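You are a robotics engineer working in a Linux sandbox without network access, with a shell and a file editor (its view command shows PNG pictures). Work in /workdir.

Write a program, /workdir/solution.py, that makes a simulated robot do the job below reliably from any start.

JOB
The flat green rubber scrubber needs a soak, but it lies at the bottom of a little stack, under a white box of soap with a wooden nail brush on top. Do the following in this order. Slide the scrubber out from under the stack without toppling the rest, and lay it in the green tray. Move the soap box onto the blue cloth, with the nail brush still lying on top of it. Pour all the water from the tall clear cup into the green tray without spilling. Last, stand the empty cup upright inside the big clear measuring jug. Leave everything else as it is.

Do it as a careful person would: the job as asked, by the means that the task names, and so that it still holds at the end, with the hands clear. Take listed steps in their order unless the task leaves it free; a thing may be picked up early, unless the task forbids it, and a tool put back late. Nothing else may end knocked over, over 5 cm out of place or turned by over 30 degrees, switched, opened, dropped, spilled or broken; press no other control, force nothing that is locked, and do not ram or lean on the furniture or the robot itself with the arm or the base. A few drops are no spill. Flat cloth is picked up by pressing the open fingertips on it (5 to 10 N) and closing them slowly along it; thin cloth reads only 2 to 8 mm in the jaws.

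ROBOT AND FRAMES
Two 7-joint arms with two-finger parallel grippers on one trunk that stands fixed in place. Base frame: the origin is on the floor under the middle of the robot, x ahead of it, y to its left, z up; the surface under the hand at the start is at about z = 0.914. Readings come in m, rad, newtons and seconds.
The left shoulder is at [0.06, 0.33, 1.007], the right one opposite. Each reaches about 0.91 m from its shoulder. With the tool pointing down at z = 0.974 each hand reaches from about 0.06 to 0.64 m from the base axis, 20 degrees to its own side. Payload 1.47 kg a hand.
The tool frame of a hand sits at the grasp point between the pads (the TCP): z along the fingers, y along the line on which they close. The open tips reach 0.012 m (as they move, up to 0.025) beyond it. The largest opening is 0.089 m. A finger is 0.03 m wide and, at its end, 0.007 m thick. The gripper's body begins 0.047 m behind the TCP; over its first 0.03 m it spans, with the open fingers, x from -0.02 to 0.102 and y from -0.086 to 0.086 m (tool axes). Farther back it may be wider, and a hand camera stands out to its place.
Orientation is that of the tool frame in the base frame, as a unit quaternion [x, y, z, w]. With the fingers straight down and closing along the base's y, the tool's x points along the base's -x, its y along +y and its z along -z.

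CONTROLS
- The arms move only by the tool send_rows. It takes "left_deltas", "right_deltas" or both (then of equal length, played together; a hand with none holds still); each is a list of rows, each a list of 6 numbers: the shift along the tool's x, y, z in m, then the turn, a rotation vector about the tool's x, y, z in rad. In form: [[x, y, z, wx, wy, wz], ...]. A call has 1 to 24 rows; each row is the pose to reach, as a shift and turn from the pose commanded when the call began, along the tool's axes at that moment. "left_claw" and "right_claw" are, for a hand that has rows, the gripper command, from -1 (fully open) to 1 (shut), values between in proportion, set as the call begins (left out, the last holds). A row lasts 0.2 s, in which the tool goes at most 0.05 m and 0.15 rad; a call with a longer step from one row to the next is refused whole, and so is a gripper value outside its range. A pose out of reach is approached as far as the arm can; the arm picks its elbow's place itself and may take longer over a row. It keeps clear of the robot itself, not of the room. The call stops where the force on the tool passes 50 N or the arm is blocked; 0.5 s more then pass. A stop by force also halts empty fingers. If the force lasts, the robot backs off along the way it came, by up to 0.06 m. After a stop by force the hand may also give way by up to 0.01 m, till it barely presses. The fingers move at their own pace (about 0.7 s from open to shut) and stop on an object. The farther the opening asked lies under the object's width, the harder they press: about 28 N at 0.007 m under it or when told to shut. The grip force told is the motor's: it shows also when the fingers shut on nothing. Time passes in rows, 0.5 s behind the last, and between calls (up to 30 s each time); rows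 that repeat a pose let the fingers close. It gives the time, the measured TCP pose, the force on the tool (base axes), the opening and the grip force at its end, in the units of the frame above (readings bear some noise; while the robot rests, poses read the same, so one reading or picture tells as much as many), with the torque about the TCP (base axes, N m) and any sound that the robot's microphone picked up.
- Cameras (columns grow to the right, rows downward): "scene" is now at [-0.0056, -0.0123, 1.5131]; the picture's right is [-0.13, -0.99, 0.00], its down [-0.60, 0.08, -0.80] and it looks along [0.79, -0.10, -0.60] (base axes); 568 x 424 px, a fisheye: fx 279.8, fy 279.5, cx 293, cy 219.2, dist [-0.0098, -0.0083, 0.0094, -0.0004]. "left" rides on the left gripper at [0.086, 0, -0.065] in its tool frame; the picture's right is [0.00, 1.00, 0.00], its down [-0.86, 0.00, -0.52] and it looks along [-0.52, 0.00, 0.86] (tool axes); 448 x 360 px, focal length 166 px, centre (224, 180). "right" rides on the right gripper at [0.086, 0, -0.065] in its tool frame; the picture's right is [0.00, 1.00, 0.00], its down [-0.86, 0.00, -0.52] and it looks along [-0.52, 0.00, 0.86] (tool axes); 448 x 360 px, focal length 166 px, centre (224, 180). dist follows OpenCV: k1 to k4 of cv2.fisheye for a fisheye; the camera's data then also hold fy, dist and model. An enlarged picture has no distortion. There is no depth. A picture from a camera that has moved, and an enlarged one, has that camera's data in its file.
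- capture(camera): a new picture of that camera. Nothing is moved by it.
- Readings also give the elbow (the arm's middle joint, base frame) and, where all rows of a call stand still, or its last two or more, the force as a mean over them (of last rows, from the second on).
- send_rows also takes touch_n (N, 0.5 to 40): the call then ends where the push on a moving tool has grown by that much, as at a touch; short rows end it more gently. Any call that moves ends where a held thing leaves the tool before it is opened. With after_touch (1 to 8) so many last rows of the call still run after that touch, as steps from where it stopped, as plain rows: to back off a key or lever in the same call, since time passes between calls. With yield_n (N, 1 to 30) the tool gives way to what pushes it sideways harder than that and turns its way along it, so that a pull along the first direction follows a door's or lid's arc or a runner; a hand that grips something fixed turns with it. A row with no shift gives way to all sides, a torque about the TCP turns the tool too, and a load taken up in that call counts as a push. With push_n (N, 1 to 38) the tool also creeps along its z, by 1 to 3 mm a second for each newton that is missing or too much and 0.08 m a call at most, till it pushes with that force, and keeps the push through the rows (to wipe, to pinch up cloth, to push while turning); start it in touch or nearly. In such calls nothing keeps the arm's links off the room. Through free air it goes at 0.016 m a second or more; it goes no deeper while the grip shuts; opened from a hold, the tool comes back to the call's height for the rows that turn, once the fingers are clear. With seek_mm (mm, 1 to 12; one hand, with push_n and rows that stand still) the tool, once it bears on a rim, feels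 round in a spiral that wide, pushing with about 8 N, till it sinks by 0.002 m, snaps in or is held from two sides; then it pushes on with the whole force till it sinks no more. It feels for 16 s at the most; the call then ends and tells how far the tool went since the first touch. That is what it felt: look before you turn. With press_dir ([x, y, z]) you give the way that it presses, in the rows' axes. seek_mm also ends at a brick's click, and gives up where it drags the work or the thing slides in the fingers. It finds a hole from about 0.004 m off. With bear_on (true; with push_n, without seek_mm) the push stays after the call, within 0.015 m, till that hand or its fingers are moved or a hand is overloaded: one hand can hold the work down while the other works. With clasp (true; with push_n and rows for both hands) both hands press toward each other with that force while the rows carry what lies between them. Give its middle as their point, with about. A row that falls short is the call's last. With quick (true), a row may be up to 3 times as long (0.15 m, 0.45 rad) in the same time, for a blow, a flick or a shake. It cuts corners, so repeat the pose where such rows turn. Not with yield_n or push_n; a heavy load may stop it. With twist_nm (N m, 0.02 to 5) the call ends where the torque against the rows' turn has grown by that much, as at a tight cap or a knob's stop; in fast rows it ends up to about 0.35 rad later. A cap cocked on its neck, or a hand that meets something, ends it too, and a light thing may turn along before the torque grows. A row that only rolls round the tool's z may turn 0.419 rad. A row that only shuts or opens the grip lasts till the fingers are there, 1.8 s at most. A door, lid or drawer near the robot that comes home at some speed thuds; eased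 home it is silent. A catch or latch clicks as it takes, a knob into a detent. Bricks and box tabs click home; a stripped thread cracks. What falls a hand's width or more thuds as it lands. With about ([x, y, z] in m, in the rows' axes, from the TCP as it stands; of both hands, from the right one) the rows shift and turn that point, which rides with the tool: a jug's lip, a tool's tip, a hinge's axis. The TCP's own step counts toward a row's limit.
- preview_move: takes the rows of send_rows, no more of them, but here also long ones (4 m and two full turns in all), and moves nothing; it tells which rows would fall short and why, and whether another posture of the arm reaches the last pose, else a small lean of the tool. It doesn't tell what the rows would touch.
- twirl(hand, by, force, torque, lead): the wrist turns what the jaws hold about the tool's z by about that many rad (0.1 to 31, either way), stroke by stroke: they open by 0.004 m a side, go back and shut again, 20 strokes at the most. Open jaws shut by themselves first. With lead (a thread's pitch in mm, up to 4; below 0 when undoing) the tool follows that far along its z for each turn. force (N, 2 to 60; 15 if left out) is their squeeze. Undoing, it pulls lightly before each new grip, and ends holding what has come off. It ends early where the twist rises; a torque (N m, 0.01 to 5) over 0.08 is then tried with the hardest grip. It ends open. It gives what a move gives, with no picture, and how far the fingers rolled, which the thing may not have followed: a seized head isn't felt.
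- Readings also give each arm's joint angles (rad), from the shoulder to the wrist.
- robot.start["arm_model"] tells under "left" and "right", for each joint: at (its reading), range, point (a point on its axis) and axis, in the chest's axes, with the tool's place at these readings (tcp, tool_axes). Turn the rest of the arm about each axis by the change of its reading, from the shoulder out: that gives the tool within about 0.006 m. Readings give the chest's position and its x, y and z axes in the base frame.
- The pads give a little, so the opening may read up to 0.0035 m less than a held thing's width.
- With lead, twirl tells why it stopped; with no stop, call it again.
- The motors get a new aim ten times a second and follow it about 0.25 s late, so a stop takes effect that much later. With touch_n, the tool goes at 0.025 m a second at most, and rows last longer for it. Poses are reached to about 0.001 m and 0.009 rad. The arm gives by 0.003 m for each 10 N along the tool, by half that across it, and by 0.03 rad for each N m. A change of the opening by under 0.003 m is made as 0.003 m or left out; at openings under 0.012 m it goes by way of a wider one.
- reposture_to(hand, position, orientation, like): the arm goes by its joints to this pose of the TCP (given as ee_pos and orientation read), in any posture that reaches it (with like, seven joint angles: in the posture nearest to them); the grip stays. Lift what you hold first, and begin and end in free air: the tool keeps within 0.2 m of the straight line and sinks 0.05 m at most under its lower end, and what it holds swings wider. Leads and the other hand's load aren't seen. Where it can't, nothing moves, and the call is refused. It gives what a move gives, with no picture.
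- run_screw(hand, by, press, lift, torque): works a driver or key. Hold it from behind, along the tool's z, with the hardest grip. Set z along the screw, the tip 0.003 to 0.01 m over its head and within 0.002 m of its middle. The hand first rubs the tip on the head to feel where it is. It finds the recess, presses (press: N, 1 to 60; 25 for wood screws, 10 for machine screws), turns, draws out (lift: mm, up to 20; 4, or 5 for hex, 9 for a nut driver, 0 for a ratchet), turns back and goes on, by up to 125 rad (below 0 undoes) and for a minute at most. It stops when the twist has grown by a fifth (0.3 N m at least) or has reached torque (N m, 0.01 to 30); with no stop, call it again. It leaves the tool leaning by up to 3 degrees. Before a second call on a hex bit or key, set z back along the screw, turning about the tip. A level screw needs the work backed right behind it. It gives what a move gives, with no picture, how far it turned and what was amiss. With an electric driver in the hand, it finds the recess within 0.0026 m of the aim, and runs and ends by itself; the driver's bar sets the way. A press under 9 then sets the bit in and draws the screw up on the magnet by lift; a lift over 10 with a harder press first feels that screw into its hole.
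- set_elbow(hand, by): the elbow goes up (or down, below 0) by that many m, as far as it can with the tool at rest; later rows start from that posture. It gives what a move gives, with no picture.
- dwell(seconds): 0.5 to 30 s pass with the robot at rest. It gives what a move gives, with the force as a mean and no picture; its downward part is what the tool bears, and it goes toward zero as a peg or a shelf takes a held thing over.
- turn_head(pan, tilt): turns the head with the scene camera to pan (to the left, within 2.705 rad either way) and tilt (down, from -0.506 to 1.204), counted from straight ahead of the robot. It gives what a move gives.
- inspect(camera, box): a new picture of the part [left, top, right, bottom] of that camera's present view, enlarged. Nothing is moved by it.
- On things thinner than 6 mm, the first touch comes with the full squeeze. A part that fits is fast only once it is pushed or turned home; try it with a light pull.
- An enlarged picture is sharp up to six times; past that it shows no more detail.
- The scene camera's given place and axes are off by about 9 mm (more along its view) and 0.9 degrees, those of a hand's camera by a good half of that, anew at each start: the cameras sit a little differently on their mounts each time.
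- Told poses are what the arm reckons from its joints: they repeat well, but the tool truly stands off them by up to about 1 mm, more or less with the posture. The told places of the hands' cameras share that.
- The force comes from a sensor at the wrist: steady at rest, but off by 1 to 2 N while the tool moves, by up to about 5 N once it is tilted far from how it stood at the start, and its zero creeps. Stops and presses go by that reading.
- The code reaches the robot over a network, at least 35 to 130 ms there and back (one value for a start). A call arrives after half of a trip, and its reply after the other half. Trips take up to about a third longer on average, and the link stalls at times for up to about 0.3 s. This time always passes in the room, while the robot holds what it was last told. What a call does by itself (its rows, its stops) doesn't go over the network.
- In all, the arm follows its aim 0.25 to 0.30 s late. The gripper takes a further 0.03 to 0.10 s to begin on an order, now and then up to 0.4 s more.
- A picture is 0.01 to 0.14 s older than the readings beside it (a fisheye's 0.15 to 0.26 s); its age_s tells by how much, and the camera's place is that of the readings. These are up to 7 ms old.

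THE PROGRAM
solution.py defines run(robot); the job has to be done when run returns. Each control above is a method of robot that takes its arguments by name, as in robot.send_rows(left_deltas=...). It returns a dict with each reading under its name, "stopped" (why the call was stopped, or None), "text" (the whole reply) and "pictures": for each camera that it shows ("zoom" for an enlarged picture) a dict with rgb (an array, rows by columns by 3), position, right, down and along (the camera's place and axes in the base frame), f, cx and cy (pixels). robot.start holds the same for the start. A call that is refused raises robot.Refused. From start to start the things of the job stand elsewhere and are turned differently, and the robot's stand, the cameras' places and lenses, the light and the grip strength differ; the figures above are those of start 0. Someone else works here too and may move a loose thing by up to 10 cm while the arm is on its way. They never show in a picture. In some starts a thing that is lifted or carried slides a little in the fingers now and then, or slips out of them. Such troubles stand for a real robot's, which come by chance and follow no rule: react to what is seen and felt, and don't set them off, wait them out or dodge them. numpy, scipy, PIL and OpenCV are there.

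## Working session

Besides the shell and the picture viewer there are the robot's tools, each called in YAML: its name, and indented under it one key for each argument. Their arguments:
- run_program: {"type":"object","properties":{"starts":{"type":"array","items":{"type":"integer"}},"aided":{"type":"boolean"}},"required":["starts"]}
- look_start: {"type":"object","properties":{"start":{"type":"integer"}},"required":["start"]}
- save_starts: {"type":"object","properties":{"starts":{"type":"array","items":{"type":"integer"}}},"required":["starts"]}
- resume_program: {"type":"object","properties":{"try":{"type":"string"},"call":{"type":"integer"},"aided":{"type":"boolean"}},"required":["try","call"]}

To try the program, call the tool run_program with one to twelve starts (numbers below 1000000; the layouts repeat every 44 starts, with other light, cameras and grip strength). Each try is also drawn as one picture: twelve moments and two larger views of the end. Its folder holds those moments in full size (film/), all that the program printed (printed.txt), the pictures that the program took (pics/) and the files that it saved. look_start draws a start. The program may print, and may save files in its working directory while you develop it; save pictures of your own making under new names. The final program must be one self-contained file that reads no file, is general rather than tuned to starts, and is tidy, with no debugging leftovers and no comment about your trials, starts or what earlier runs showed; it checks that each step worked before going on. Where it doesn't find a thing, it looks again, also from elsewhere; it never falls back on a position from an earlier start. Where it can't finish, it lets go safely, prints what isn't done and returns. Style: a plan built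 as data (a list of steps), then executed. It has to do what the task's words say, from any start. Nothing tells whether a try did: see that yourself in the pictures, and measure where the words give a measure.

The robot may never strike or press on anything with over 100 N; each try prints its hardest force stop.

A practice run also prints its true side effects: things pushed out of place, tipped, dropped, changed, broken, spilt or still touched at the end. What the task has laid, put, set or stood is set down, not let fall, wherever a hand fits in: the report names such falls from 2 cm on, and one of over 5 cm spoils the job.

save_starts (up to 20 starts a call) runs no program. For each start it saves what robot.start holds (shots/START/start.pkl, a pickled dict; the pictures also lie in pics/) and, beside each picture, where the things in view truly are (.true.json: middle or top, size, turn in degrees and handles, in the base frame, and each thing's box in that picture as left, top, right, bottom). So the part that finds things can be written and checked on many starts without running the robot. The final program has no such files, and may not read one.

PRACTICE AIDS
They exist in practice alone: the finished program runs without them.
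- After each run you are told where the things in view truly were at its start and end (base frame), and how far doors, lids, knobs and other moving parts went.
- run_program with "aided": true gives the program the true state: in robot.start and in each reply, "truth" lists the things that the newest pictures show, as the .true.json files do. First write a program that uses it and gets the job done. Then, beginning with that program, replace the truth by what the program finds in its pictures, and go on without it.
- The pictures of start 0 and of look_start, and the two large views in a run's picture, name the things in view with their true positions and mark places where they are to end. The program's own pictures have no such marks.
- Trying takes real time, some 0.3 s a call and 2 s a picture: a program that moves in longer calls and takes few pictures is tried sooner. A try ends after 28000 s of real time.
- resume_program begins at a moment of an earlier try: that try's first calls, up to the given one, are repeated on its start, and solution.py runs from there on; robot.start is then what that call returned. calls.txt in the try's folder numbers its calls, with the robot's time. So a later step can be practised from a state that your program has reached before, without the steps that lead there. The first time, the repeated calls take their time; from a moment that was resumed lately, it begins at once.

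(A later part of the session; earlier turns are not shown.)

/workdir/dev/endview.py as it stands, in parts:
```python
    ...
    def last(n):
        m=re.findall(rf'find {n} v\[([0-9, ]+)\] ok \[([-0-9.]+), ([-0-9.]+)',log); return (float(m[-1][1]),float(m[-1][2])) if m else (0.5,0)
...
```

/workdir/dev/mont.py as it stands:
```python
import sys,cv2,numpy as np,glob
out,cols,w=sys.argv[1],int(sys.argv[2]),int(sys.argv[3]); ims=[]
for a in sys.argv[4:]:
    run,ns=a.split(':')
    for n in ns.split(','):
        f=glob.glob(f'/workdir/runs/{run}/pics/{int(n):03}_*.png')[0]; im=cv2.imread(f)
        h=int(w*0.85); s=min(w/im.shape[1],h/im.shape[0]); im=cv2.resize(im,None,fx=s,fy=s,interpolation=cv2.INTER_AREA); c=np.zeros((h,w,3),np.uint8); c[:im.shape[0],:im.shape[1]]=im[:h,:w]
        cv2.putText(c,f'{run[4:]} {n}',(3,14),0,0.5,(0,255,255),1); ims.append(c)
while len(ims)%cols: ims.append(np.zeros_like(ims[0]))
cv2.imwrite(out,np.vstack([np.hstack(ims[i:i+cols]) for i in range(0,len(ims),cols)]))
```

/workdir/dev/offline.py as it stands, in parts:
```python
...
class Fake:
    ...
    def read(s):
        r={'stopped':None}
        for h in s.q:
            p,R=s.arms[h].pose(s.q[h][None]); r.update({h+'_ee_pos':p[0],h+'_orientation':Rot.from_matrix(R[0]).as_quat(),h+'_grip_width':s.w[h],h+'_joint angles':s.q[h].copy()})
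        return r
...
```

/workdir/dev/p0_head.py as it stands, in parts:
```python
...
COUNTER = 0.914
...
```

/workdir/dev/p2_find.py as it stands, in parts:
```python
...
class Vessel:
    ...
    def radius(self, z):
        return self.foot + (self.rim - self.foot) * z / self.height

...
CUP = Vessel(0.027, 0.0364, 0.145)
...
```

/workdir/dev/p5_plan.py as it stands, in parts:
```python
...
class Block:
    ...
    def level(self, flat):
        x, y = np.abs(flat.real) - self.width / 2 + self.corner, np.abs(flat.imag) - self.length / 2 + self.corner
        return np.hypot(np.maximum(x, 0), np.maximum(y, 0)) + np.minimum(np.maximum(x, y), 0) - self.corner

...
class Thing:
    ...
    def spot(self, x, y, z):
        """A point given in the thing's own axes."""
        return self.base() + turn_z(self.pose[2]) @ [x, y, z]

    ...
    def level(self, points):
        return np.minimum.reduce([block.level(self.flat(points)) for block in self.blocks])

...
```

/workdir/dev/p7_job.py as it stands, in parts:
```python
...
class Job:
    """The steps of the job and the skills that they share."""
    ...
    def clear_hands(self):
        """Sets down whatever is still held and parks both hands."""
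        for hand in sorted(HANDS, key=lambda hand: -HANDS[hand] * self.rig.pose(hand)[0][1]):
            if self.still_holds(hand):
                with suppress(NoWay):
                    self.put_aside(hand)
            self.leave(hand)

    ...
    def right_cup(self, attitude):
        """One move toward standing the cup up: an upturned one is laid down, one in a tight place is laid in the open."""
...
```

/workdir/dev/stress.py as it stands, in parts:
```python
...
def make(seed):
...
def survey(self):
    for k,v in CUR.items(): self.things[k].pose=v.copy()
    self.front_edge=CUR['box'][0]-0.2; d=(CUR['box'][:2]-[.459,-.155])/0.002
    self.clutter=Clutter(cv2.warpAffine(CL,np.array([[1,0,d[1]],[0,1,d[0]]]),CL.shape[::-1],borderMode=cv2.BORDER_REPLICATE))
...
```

View /workdir/runs/042_start57/film.png

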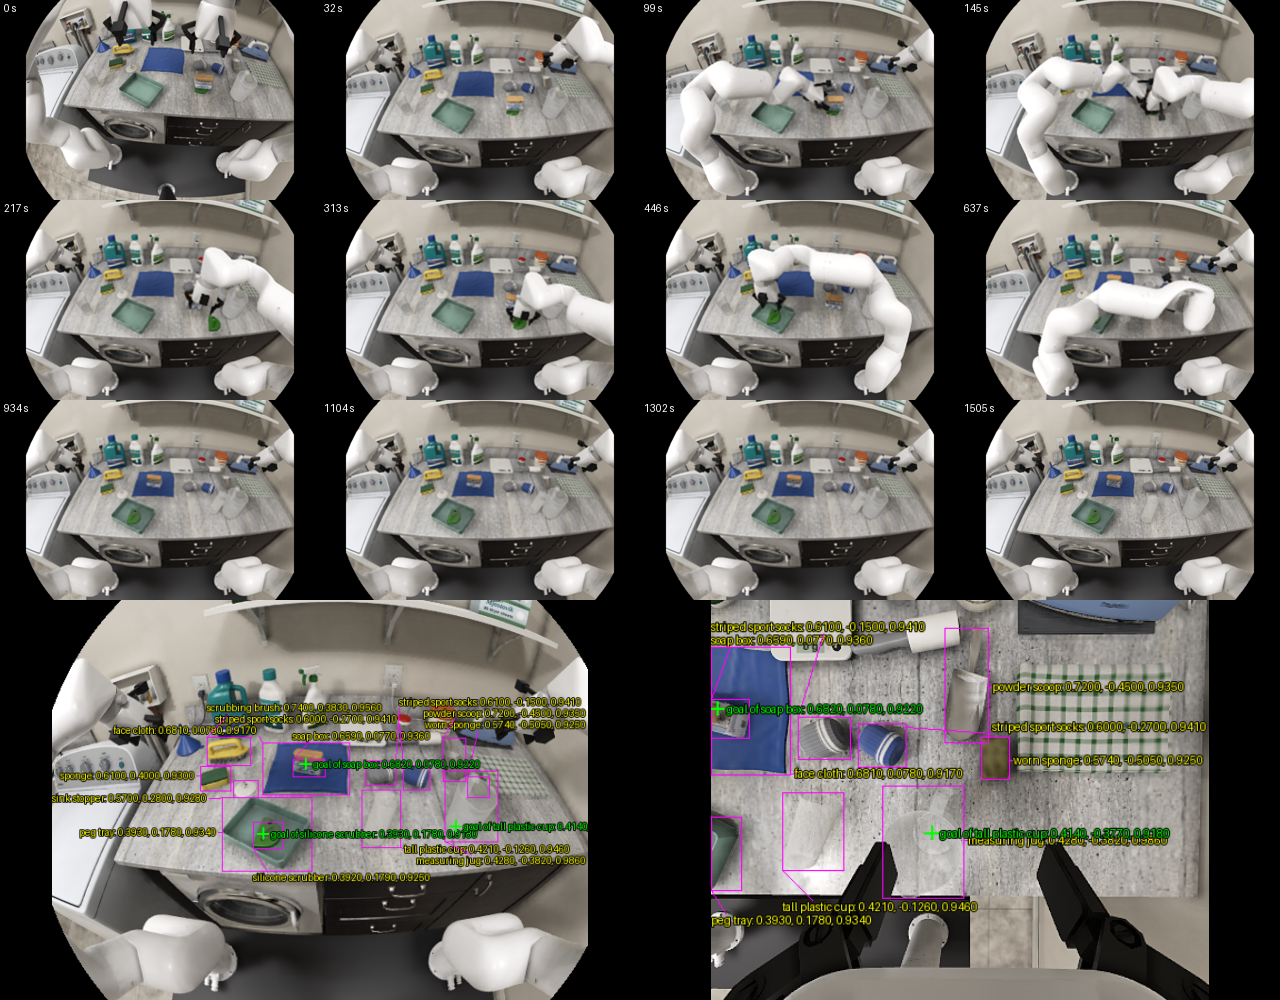

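View /workdir/dev/end42.png

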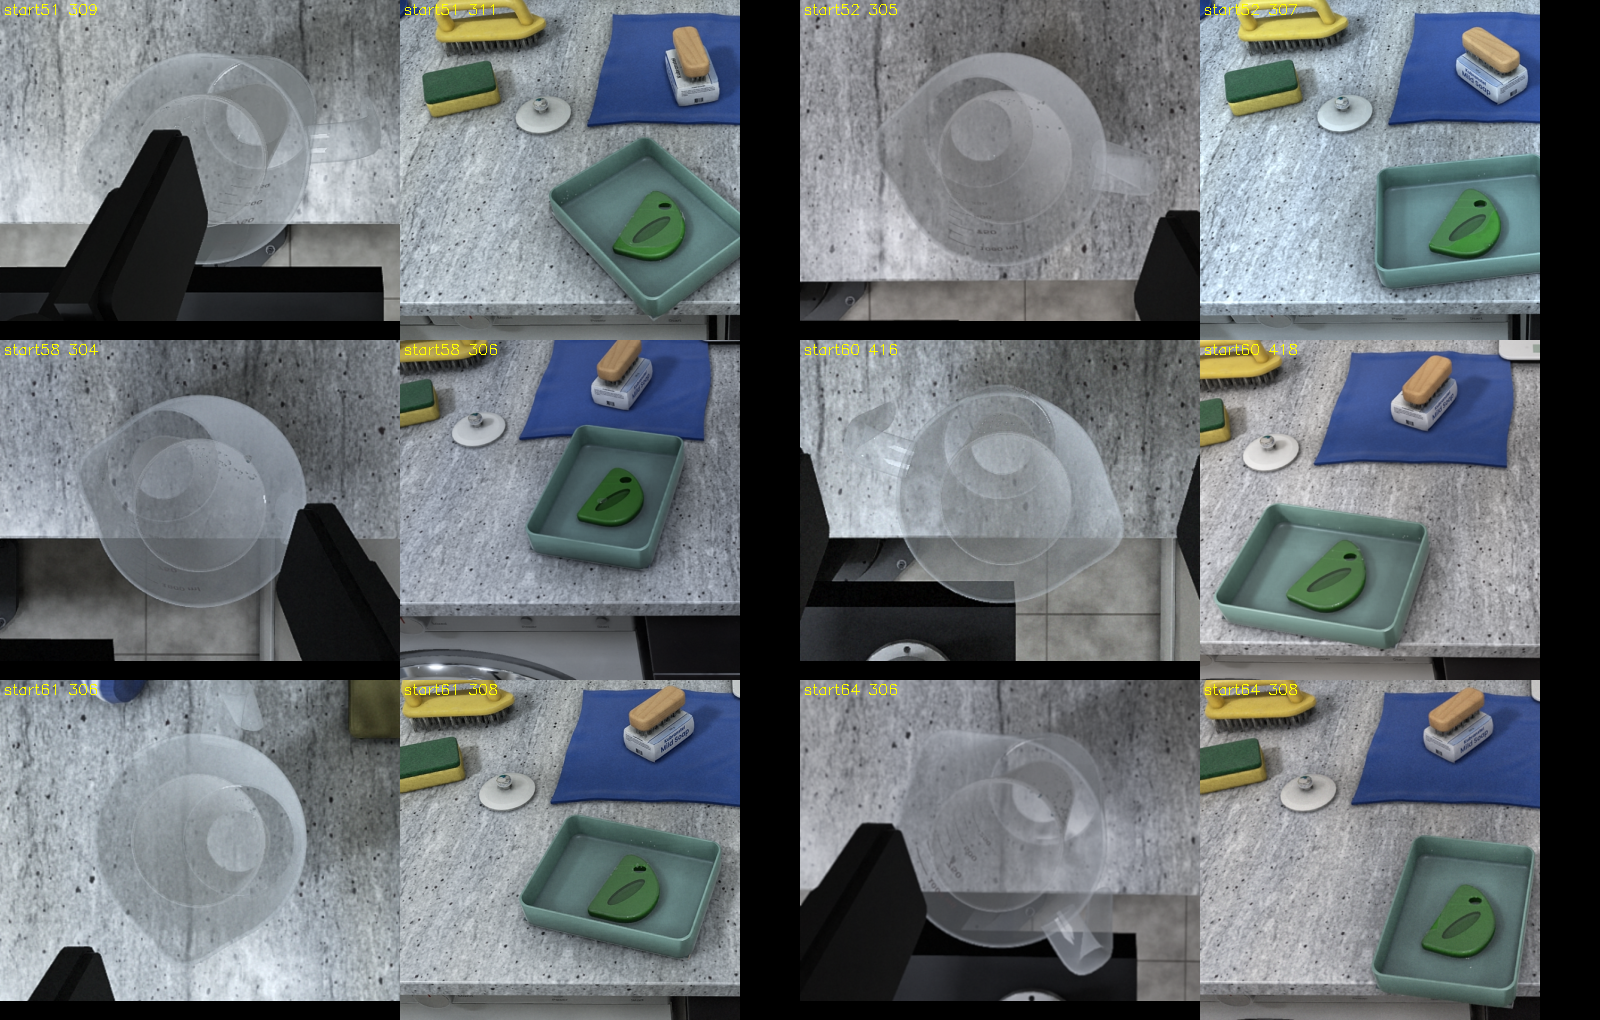

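```bash
cd /workdir; ls runs/042_start57/pics/*.png | xargs -n1 basename | awk -F_ '$1>520' | tr '\n' ' '; echo; sed -n '520,740p' runs/042_start57/calls.txt | cut -c1-150 | grep -v "dwell\|inspect\|capture" | head -150
```

```text
521_right.png 525_zoom.png 526_zoom.png 527_zoom.png 528_zoom.png 529_zoom.png 530_zoom.png 531_zoom.png 532_zoom.png 533_zoom.png 534_zoom.png 537_left.png 540_left.png 544_left.png 548_right.png 551_right.png 554_right.png 557_zoom.png 558_zoom.png 559_zoom.png 560_zoom.png 561_zoom.png 563_zoom.png 564_zoom.png 565_zoom.png 566_zoom.png 567_zoom.png 570_left.png 573_left.png 576_left.png 580_right.png 583_right.png 586_right.png 589_zoom.png 590_zoom.png 591_zoom.png 592_zoom.png 593_zoom.png 595_zoom.png 596_zoom.png 597_zoom.png 598_zoom.png 599_zoom.png 602_left.png 605_left.png 608_left.png 612_right.png 615_right.png 618_right.png 621_zoom.png 622_zoom.png 623_zoom.png 624_zoom.png 625_zoom.png 627_zoom.png 628_zoom.png 629_zoom.png 630_zoom.png 631_zoom.png 634_left.png 637_left.png 640_left.png 644_right.png 647_right.png 650_right.png 653_zoom.png 654_zoom.png 655_zoom.png 656_zoom.png 657_zoom.png 659_zoom.png 660_zoom.png 661_zoom.png 662_zoom.png 663_zoom.png 666_left.png 669_left.png 672_left.png 676_right.png 679_right.png 682_right.png 685_zoom.png 686_zoom.png 687_zoom.png 688_zoom.png 689_zoom.png 691_zoom.png 692_zoom.png 693_zoom.png 694_zoom.png 695_zoom.png 698_left.png 701_left.png 704_left.png 708_right.png 711_right.png 714_right.png 717_zoom.png 718_zoom.png 719_zoom.png 720_zoom.png 721_zoom.png 722_zoom.png 723_zoom.png 724_zoom.png 725_zoom.png 727_zoom.png 730_left.png 733_left.png 736_left.png 740_right.png 743_right.png 746_right.png 749_zoom.png 750_zoom.png 751_zoom.png 752_zoom.png 755_zoom.png 756_zoom.png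 760_zoom.png 761_zoom.png 764_zoom.png 765_zoom.png 768_zoom.png 769_zoom.png 787_zoom.png 788_zoom.png 789_zoom.png 790_zoom.png 791_zoom.png 792_zoom.png 
522 1049.2 s send_rows
525 1053.1 s send_rows
528 1057.4 s send_rows
529 1060.1 s send_rows
532 1064.0 s send_rows
535 1067.8 s send_rows
538 1072.1 s send_rows
550 1111.6 s send_rows
553 1115.4 s send_rows
556 1119.3 s send_rows
559 1123.7 s send_rows
560 1126.3 s send_rows
563 1130.2 s send_rows
566 1134.1 s send_rows
569 1138.3 s send_rows
581 1177.2 s send_rows
584 1181.1 s send_rows
587 1185.0 s send_rows
590 1189.5 s send_rows
591 1192.1 s send_rows
594 1196.0 s send_rows
597 1199.9 s send_rows
600 1204.2 s send_rows
612 1243.4 s send_rows
615 1247.3 s send_rows
618 1251.1 s send_rows
621 1255.4 s send_rows
622 1258.1 s send_rows
625 1262.0 s send_rows
628 1265.9 s send_rows
631 1270.3 s send_rows
643 1309.4 s send_rows
646 1313.3 s send_rows
649 1317.2 s send_rows
652 1321.5 s send_rows
653 1324.1 s send_rows
656 1328.0 s send_rows
659 1331.9 s send_rows
662 1336.2 s send_rows
674 1375.5 s send_rows
677 1379.4 s send_rows
680 1383.3 s send_rows
683 1387.6 s send_rows
684 1390.2 s send_rows
687 1394.1 s send_rows
690 1398.0 s send_rows
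693 1402.3 s send_rows
699 1436.6 s reposture_to
703 1444.0 s send_rows
707 1451.5 s send_rows
711 1459.0 s send_rows
715 1468.1 s send_rows
716 1469.2 s send_rows
718 1472.5 s send_rows
719 1476.2 s send_rows
720 1477.2 s send_rows
721 1480.3 s send_rows
722 1485.8 s send_rows
723 1487.5 s send_rows
724 1488.6 s send_rows
726 1491.8 s send_rows
727 1494.3 s send_rows
728 1495.4 s send_rows
730 1499.1 s reposture_to
```

```bash
cd /workdir; python3 dev/mont.py dev/m57.png 4 400 042_start57:528,529,548,551,724,725,743,746,755,756,764,765,769,789,790,791; cat runs/042_start57/pics/724_zoom.json; ls runs/042_start57; cat dev/stress.py | head -60; ls dev
```

```text
{"position": [-0.0154, -0.0, 1.4943], "right": [-0.0007, -1.0, 0.0], "down": [-0.7515, 0.0005, -0.6598], "along": [0.6598, -0.0005, -0.7515], "f": 828.4, "cx": -320.0, "cy": 303.3, "age_s": 0.245}calls.txt
film
film.png
pics
printed.txt
solution.py
"""random layouts on the arm model: stress.py first count"""
import sys,io,contextlib
args=sys.argv[1:]; sys.argv=sys.argv[:1]
exec(open('/workdir/dev/offline.py').read().split("if __name__")[0])
CL=cv2.imread('/workdir/runs/039_start28/clutter.png',0)[::-1,::-1]/2500
def make(seed):
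    r=np.random.default_rng(seed); b=np.array([r.choice([.459,.509,.509,.509,.559]),r.choice([-.105,-.155,-.155,-.205]),0])
    S=Scene(None).things
    while True:
        o={'scrubber':b+[-.009,.006,0],'box':b,'cloth':b+[.222,.233,0],'tray':b+[r.uniform(-.13,0),r.uniform(.14,.43),r.uniform(-90,90)],
           'cup':b+[r.uniform(-.15,.05),r.uniform(.28,.7),0],'jug':b+[r.uniform(-.135,.01),-r.uniform(.125,.39)**1 if r.random()<.5 else -r.uniform(.125,.2),0]}
        for k in o: S[k].pose=o[k]
        t=S['tray']; c=t.corners()
        if t.level(S['cup'].base())<.055 or t.level(S['box'].corners()).min()<.015 or c[:,0].min()<b[0]-.2 or c[:,0].max()>b[0]+.09: continue
        return o
def survey(self):
    for k,v in CUR.items(): self.things[k].pose=v.copy()
    self.front_edge=CUR['box'][0]-0.2; d=(CUR['box'][:2]-[.459,-.155])/0.002
    self.clutter=Clutter(cv2.warpAffine(CL,np.array([[1,0,d[1]],[0,1,d[0]]]),CL.shape[::-1],borderMode=cv2.BORDER_REPLICATE))
Scene.survey=survey
ATTEMPTS=3; VERB=int(os.environ.get('V',1))
st=pickle.load(open('/workdir/shots/30/start.pkl','rb'))
seeds=range(int(args[0]),int(args[0])+int(args[1])) if len(args)==2 else map(int,args[0].split(','))
for seed in seeds:
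    CUR=make(seed); buf=io.StringIO(); t0=time.time()
    with contextlib.redirect_stdout(buf): run(Fake(st))
    txt=buf.getvalue(); import re; cs=[float(c) for c in re.findall(r' c=([0-9.]+)',txt)]
    print(seed,'OK ' if 'job is done' in txt else 'BAD','drag' if '[-0.027' in txt else '','maxc %.1f'%max(cs+[0]),'%.0fs'%(time.time()-t0),{k:np.round(v,2).tolist() for k,v in CUR.items() if k not in('scrubber','cloth')},flush=True)
    open(f'/workdir/tmp/stress{seed}.txt','w').write(txt)
arm.py
base.py
build.sh
c1.py
c2.py
c3.py
c4.py
c5.py
c6.py
c7.py
c8.py
c9.py
cam.py
data.py
e1.py
end41a.png
end41b.png
end42.png
endview.py
ev.sh
fake.py
final_v1.py
final_v2.py
holds.py
kin.py
lay.py
lg.sh
log.py
m57.png
mont.py
off.sh
offline.py
old
old_fit_box.txt
old_handle.txt
p0_head.py
p1_camera.py
p2_find.py
p3_arm.py
p4_rig.py
p5_plan.py
p6_scene.py
p7_job.py
r1.py
r2.py
r3.py
replay.py
stress.py
sub.py
summ.py
t1.py
t10.py
t11.py
t12.py
t13.py
t14.py
t15.py
t2.py
t3.py
t4.py
t5.py
t6.py
t7.py
t8.py
t9.py
vv.py
x1.py
x2.py
x3.py
x4.py
x5.py
x6.py
x7.py
```

View /workdir/dev/m57.png

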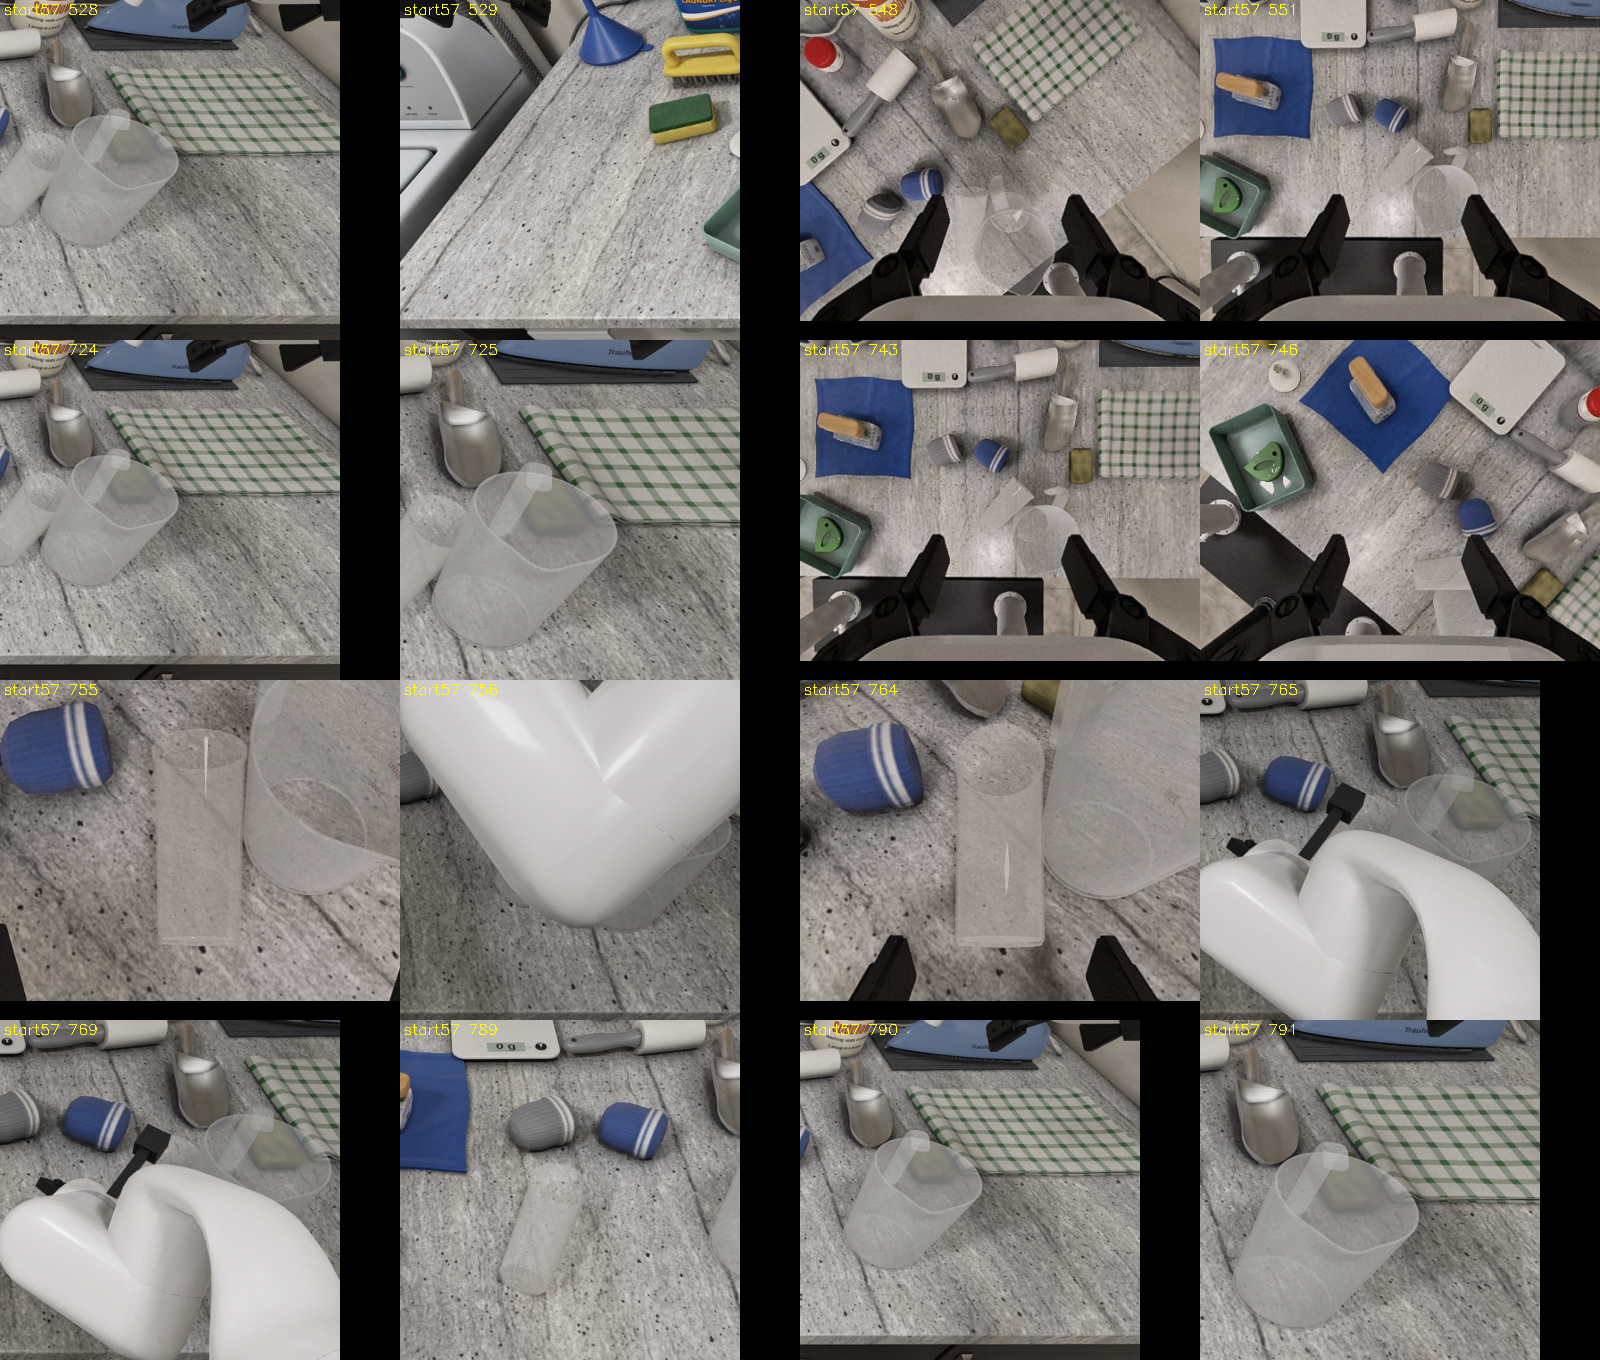

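```bash
cd /workdir/dev; nproc; cat > tight.py <<'EOF'
"""fallen cup against the jug or the tray, on the arm model: tight.py first count"""
import sys,io,contextlib
from multiprocessing import Pool
args0=sys.argv[1:]; sys.argv=sys.argv[:1]+['0','0']
exec(open('/workdir/dev/stress.py').read().split("seeds=range")[0])
VERB=0
def setup(seed):
    global CUR
    r=np.random.default_rng(seed); CUR=make(seed); b=CUR['box']
    CUR['jug']=b+[r.uniform(-.125,.01),-r.uniform(.14,.39),0]
    job=Job(Fake(st)); job.clear_hands(); job.scene.survey(); S=job.scene.things
    S['box'].pose=CUR['cloth'].copy(); S['box'].floor=COUNTER+.005; S['scrubber'].pose=CUR['tray'].copy(); S['cup'].pose=None
    c=S['fallen cup']
    for _ in range(20000):
        c.pose=np.array([r.uniform(job.scene.front_edge+.04,b[0]+.12),r.uniform(CUR['jug'][1]-.05,.1),r.uniform(-180,180)])
        h=np.linspace(0,.145,15); ax=np.array([c.spot(x-.0725,0,0) for x in h]); rad=CUP.radius(h)
        gj=(np.linalg.norm(ax[:,:2]-CUR['jug'][:2],axis=1)-.052-rad); gt=S['tray'].level(ax)-rad; gc=job.scene.clutter.level(ax)+.012-rad
        g={'jug':gj,'tray':gt,'clutter':gc}
        if min(v.min() for v in g.values())>0 and g[KIND].min()<.004 and 0<g[KIND].argmin()<14 and (ax[:,0]-rad).min()>job.scene.front_edge: return job,h[g[KIND].argmin()]
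    return None,0
KIND=os.environ.get('K','jug')
def one(seed):
    job,h=setup(seed)
    if job is None: return seed,None,0,0,None
    t=time.time(); used=[]; rf=job.reach_for
    def reach(hands,grasp,*a):
        r=rf(hands,grasp,*a); used.append((r[0],job.trying[1],round(float(job.planner.last[3]),1))); return r
    job.reach_for=reach
    with contextlib.redirect_stdout(io.StringIO()):
        try: job.right_cup('fallen cup'); ok='ok'
        except Trouble as e: ok=str(e)
    return seed,ok,round(h,3),round(time.time()-t,1),used
if __name__=='__main__':
    with Pool(int(os.environ.get('P',4))) as p: R=[r for r in p.map(one,range(int(args0[0]),int(args0[0])+int(args0[1]))) if r[1]]
    if os.environ.get('L'):
        for r in sorted(R,key=lambda r:r[2]): print(r)
    print(KIND,sum(r[1]=='ok' for r in R),'of',len(R),'max time',max(r[3] for r in R))
EOF
export OMP_NUM_THREADS=1 OPENBLAS_NUM_THREADS=1; time L=1 timeout 300 python3 tight.py 0 20
```

```text
2
(13, 'ok', np.float64(0.01), 14.8, [('right', (np.int64(25), 0, 0.1), 2.2)])
(1, 'ok', np.float64(0.021), 22.4, [('right', (np.int64(25), 0, 0.1), 2.9)])
(12, 'ok', np.float64(0.021), 19.6, [('right', (np.int64(25), 0, 0.1), 2.8)])
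(19, 'ok', np.float64(0.021), 8.4, [('right', (np.int64(25), 0, 0.1), 3.4)])
(5, 'ok', np.float64(0.031), 9.3, [('right', (np.int64(25), 0, 0.1), 4.2)])
(11, 'ok', np.float64(0.031), 8.4, [('right', (np.int64(25), 0, 0.1), 4.2)])
(18, 'ok', np.float64(0.031), 11.8, [('right', (np.int64(25), 0, 0.1), 3.5)])
(8, 'no clear way for the right hand', np.float64(0.041), 10.4, [('right', (np.int64(25), 0, 0.1), 5.2)])
(9, 'no clear way for the left hand', np.float64(0.052), 12.4, [])
(10, 'no clear way for the left hand', np.float64(0.062), 12.1, [])
(17, 'no clear way for the left hand', np.float64(0.062), 7.8, [])
(15, 'no clear way for the left hand', np.float64(0.072), 9.6, [])
(3, 'no clear way for the left hand', np.float64(0.083), 12.9, [])
(7, 'no clear way for the left hand', np.float64(0.083), 13.5, [])
(16, 'no clear way for the left hand', np.float64(0.083), 8.5, [])
(0, 'no clear way for the left hand', np.float64(0.104), 11.3, [])
(4, 'ok', np.float64(0.104), 10.0, [('right', (np.int64(0), 180, 0.03), 4.8)])
(6, 'ok', np.float64(0.114), 12.2, [('right', (np.int64(0), 180, 0.03), 3.6)])
(14, 'no clear way for the right hand', np.float64(0.124), 11.5, [('right', (np.int64(0), 180, 0.03), 2.9)])
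(2, 'ok', np.float64(0.135), 12.5, [('right', (np.int64(-25), 180, 0.03), 2.0)])
jug 10 of 20 max time 22.4
real	1m8.115s
user	1m45.849s
sys	0m22.930s
```

View /workdir/runs/042_start51/film.png

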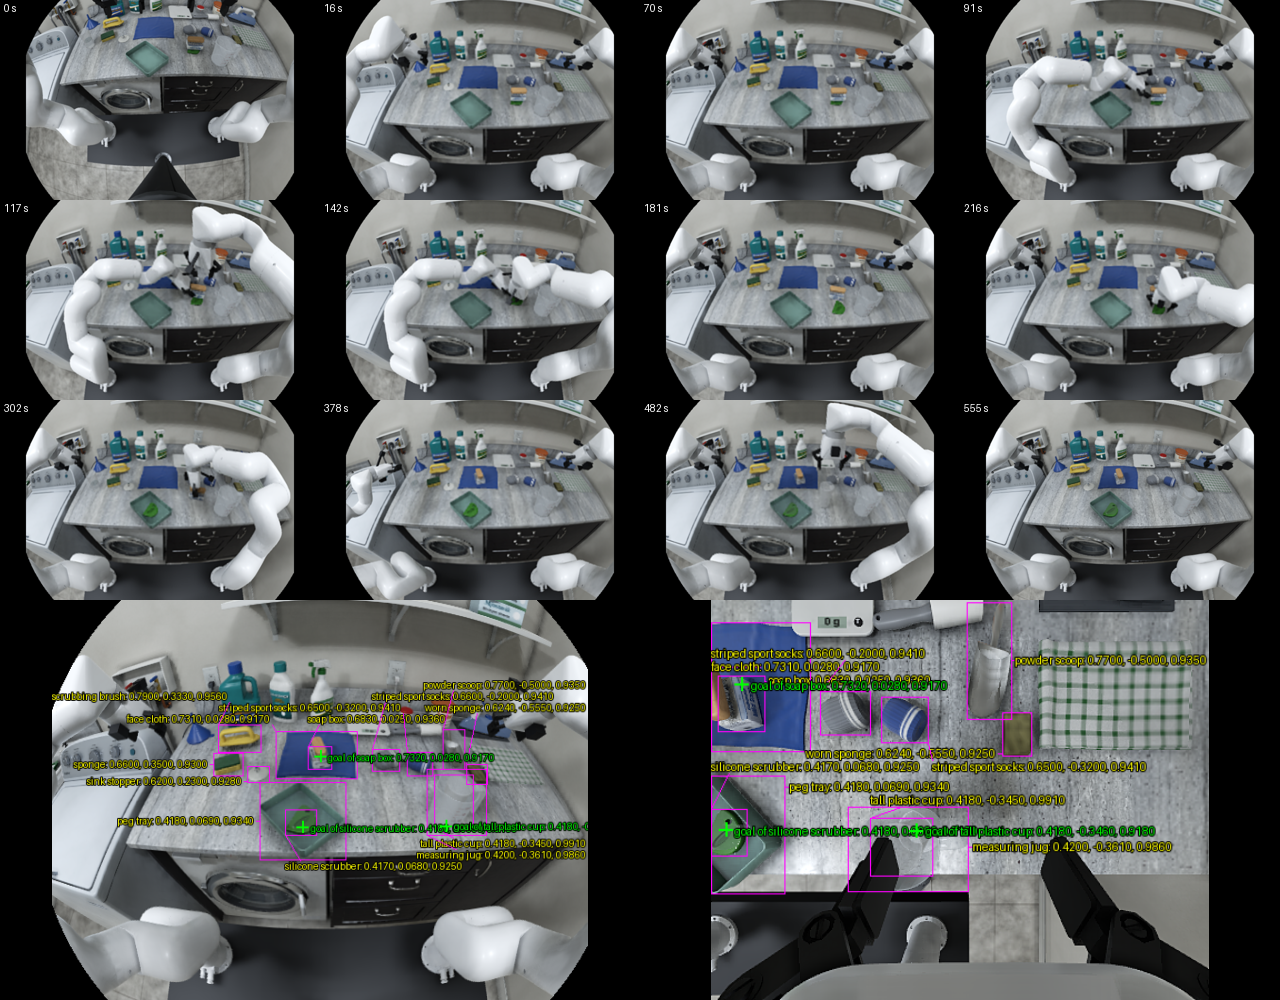

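```bash
cd /workdir/dev; cat log.py | head -90; for f in r1.py r2.py r3.py; do echo "--- $f"; cat $f; done; cat sub.py
```

```text
import pickle, time, json, traceback
_LOG = open("log.txt", "w", buffering=1)
_N = {"call": 0, "find": 0, "view": 0}
_NAMES = {'silicone scrubber': 'scrubber', 'soap box': 'soap', 'nail brush': 'box', 'peg tray': 'tray', 'face cloth': 'cloth', 'tall plastic cup': 'cup', 'jug': 'jug'}
_TRUTH = {}; _PREV = {}
def _log(*a): print(*a, file=_LOG)
def _r(v, n=3): return np.round(np.asarray(v, float), n).tolist()
_call = Rig.call
def _call2(self, control, **k):
    _N["call"] += 1
    r = _call(self, control, **k)
    for t in r.get("truth", []) or []:
        n = _NAMES.get(t["name"])
        if n and not (n == "tray" and "centre" not in t):
            v = np.array([*t.get("centre", t.get("top")), t.get("yaw", 0) + 90, t.get("tilt", 0)], float)
            held = n in [h.name.split()[-1] for h in _JOB.scene.holds.values()] or (n == "soap" and "box" in [h.name for h in _JOB.scene.holds.values()])
            if n in _TRUTH and np.abs(v - _TRUTH[n])[:3].max() > 0.004 and not held: _log(f"  ~~ truth {n} {_r(_TRUTH[n])} -> {_r(v)}")
            _TRUTH[n] = v
            for hh, hold in _JOB.scene.holds.items():
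                if {"box": "soap", "fallen cup": "cup"}.get(hold.name, hold.name) == n and control != "reposture_to":
                    p_, R_ = self.pose(hh); rel = (v[:3] - p_) @ R_
                    if not hasattr(hold, "rel"): hold.__dict__["rel"] = (_PREV.get(n, v)[:3] - _PREV.get(hh, self.pose(hh))[0]) @ _PREV.get(hh, self.pose(hh))[1]
                    if np.linalg.norm(rel - hold.rel) > 0.005: _log(f"  ~~ slid {n} by {_r((rel - hold.rel) @ R_.T)} tilt {v[4]} at z {v[2]} call {_N['call']}"); hold.__dict__["rel"] = rel
    _PREV.update(_TRUTH); _PREV.update({h: self.pose(h) for h in HANDS})
    if control not in ("inspect", "capture") and not (control == "dwell" and k["seconds"] == 0.5):
        hs = [h for h in HANDS if h + "_deltas" in k or k.get("hand") == h] or [h for h in _JOB.scene.holds]
        _log(f"{_N['call']} t={r.get('time')} {control}", *[f"{h} {len(k.get(h + '_deltas', []))}r at {_r(r[h + '_ee_pos'], 4)} F{r[h + '_force']} w={r[h + '_grip_width']} q={_r(r[h + '_joint angles'], 2)}" for h in hs], (r.get("stopped") or "")[:110], *[l for l in r.get("text", "").split("\n") if "sound" in l or "heard" in l])
    return r
Rig.call = _call2
_look = Rig.look
def _look2(self, *a, **k):
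    v = _look(self, *a, **k); _N["view"] += 1; v.number = _N["view"]
    pic = {**v.picture, "rgb": cv2.imencode(".png", np.asarray(v.picture["rgb"])[..., ::-1])[1]}
    pickle.dump({"camera": v.camera, "pic": pic, "mount": self.mounts[v.camera], "free": cv2.imencode(".png", (v.free * 255).astype(np.uint8))[1]}, open(f"v{v.number:03}.pkl", "wb"))
    return v
Rig.look = _look2
_Q = []
for _cls in (Prism, Vessel):
    def _wrap(f):
        def g(self, *a):
            r = f(self, *a); _Q.append(r); return r
        return g
    _cls.search = _wrap(_cls.search)
_find = Scene.find
def _find2(self, name, views, **kw):
    _Q.clear(); t0 = time.time(); th = self.things[name]; self.known()
    before = {n: (None if t.pose is None else t.pose.copy(), t.floor) for n, t in self.things.items()}
    ok = _find(self, name, views, **kw); T = _TRUTH.get(name.split()[-1])
    err = "" if T is None else f"err {_r((_Q[-1][0][:2] - T[:2]) * 1000, 1)} {wrap(_Q[-1][0][2] - T[3], th.look.period) if name in ('box', 'scrubber', 'tray') else 0:.1f}"
    _log(f"  find {name} v{[v.number for v in views]} {'ok' if ok else 'NOT FOUND'} {_r(_Q[-1][0])} q={[round(q[1], 2) for q in _Q]} {err} {time.time() - t0:.1f}s")
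    with open("finds.pkl", "ab") as f: pickle.dump({"name": name, "views": [v.number for v in views], "before": before, "held": [h.name for h in self.holds.values()], "truth": dict(_TRUTH), "got": list(_Q)}, f)
    return ok
Scene.find = _find2
_choose = Planner.choose
def _choose2(self, hand, route_for, options, bodies, swing=False, strict=True, limit=np.inf):
    t = time.time(); name = getattr(route_for, '__qualname__', None) or route_for.func.__qualname__
    try: key, q = _choose(self, hand, route_for, options, bodies, swing, strict, limit)
    except Trouble:
        least, keys, index = self.last; _log('  PLANFAIL', hand, name, 'leg', index, {k: f'{(v > 0).mean():.2f}/{v.max():.3f}' for k, v in least.items() if (v <= 0).any()}); raise
    least, keys, best, cost, n, qe = self.last
    wanted = {"reach": 0.0015, "range": 0.3, "stretch": 0.4, "pace": 0.25, 'room': .025, 'other arm': .03, **{k: b.wanted for k, b in bodies.items()}}
    _log(f'  plan {hand} {name.split(".")[1]} {json.dumps(key, default=lambda v: round(float(v), 2))} c={cost:.2f} {n}/{len(keys)} {time.time() - t:.1f}s', {k: round(float(v[best]), 3) for k, v in least.items() if v[best] < wanted[k] * .8}, 'qend', _r(qe, 2))
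    return key, q
Planner.choose = _choose2
_rim = Vessel.rim_strength
def _rim2(self, views, *a):
    _log("  rim", [(v.number, round(float(_rim(self, [v], *a)), 2)) for v in views]); return _rim(self, views, *a)
Vessel.rim_strength = _rim2
_cal = calibrate
def calibrate(views):
    r = _cal(views); _log("  calibrate", r[1], {k: _r(v, 4) for k, v in r[0].items()}); return r
_init = Job.__init__
def _init2(self, robot):
    global _JOB; _JOB = self
    if robot.start.get("time", 1) > 0:
        st = {**robot.start, **robot.dwell(seconds=0.5)}; st["pictures"] = {h: robot.capture(camera=h)["pictures"][h] for h in HANDS}; robot.start = st
    _init(self, robot)
Job.__init__ = _init2
_tinit = Trouble.__init__
def _tinit2(self, *a):
    _log("  !! TROUBLE", *a); _tinit(self, *a)
Trouble.__init__ = _tinit2
_carry_out = carry_out
def carry_out(job, step):
    _log("== STEP", step.name); r = _carry_out(job, step)
    if job.scene.front_edge and step is PLAN[0]:
        _log("  edge", job.scene.front_edge); cv2.imwrite("clutter.png", np.clip(job.scene.clutter.gaps * 2500, 0, 255).astype(np.uint8)[::-1, ::-1])
    return r
--- r1.py
PLAN = [PLAN[0], PLAN[-1]]
ATTEMPTS = 1
def _deep(cup, heading, pitch):
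    rot = tool(heading, pitch)
    return cup.spot(0, 0, CUP.height) + 0.03 * rot[:, 2], rot
HANG_CUP = replace(HANG_CUP, pose_for=_deep)
def _stand(self):
    cup, jug = self.scene.require("cup", "jug")
    def onward(hold, yaw):
        return [hold.leg(at_height(cup.pose, COUNTER + JUG.height + 0.025), cup.pose[2], UNDERFOOT), hold.leg(at_height(jug.pose, COUNTER + JUG.height + 0.025), yaw)]
    goals = costs(near(cup.pose[2], 90, 30, 0.1))
    hand = self.pick(self.hands_for(jug), HANG_CUP, onward, goals)
    self.rig.call("dwell", seconds=0.6)
    self.carry(hand, onward, goals, "jug")
    self.cup_lowered = True
PLAN[1] = replace(PLAN[1], act=_stand)
def run(robot):
    job = Job(robot); job.survey()
    attempt(job, _stand, "x"); job.rig.call("dwell", seconds=0.6)
--- r2.py
PLAN = [PLAN[0], PLAN[-1]]
--- r3.py
def _T(n="scrubber"):
    _JOB.rig.look("scene"); return _TRUTH[n]
def _exp(job):
    scene = job.scene
    scrubber, tray = scene.require("scrubber", "tray")
    rig = job.rig; top, rot = pads_at(scrubber.spot(0, 0, 0.013), tool(0, 90), 0); start = scrubber.base()
    while tray.level(scrubber.corners()).min() > -0.002: scrubber.pose[:2] += 0.002 * unit(tray.pose[:2] - scrubber.pose[:2])
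    way = scrubber.base() - start
    rig.move("right", at_height(top, HIGH), rot); rig.grip("right", 0); rig.move("right", top + 0.015 * UP, rot); rig.lower("right", 0.021)
    pos = rig.aims["right"][0]; rig.follow("right", [(pos + p * way, rot) for p in np.linspace(0, 1, 24)], push=5)
    rig.move("right", top + way + 0.06 * UP, rot); job.stand_back(); print("beside", _r(_T()), _r(tray.level(scrubber.corners()).min()))
    print(carry_out(job, PLAN[2]), _r(_T()))
ATTEMPTS = 3
def run(robot):
    job = Job(robot); carry_out(job, PLAN[0]); attempt(job, _exp, "exp")
def sub(f,*pairs):
    f='/workdir/dev/'+f; s=open(f).read()
    for a,b in pairs:
        assert s.count(a)==1,(f,a,s.count(a))
        s=s.replace(a,b)
    open(f,'w').write(s)
```

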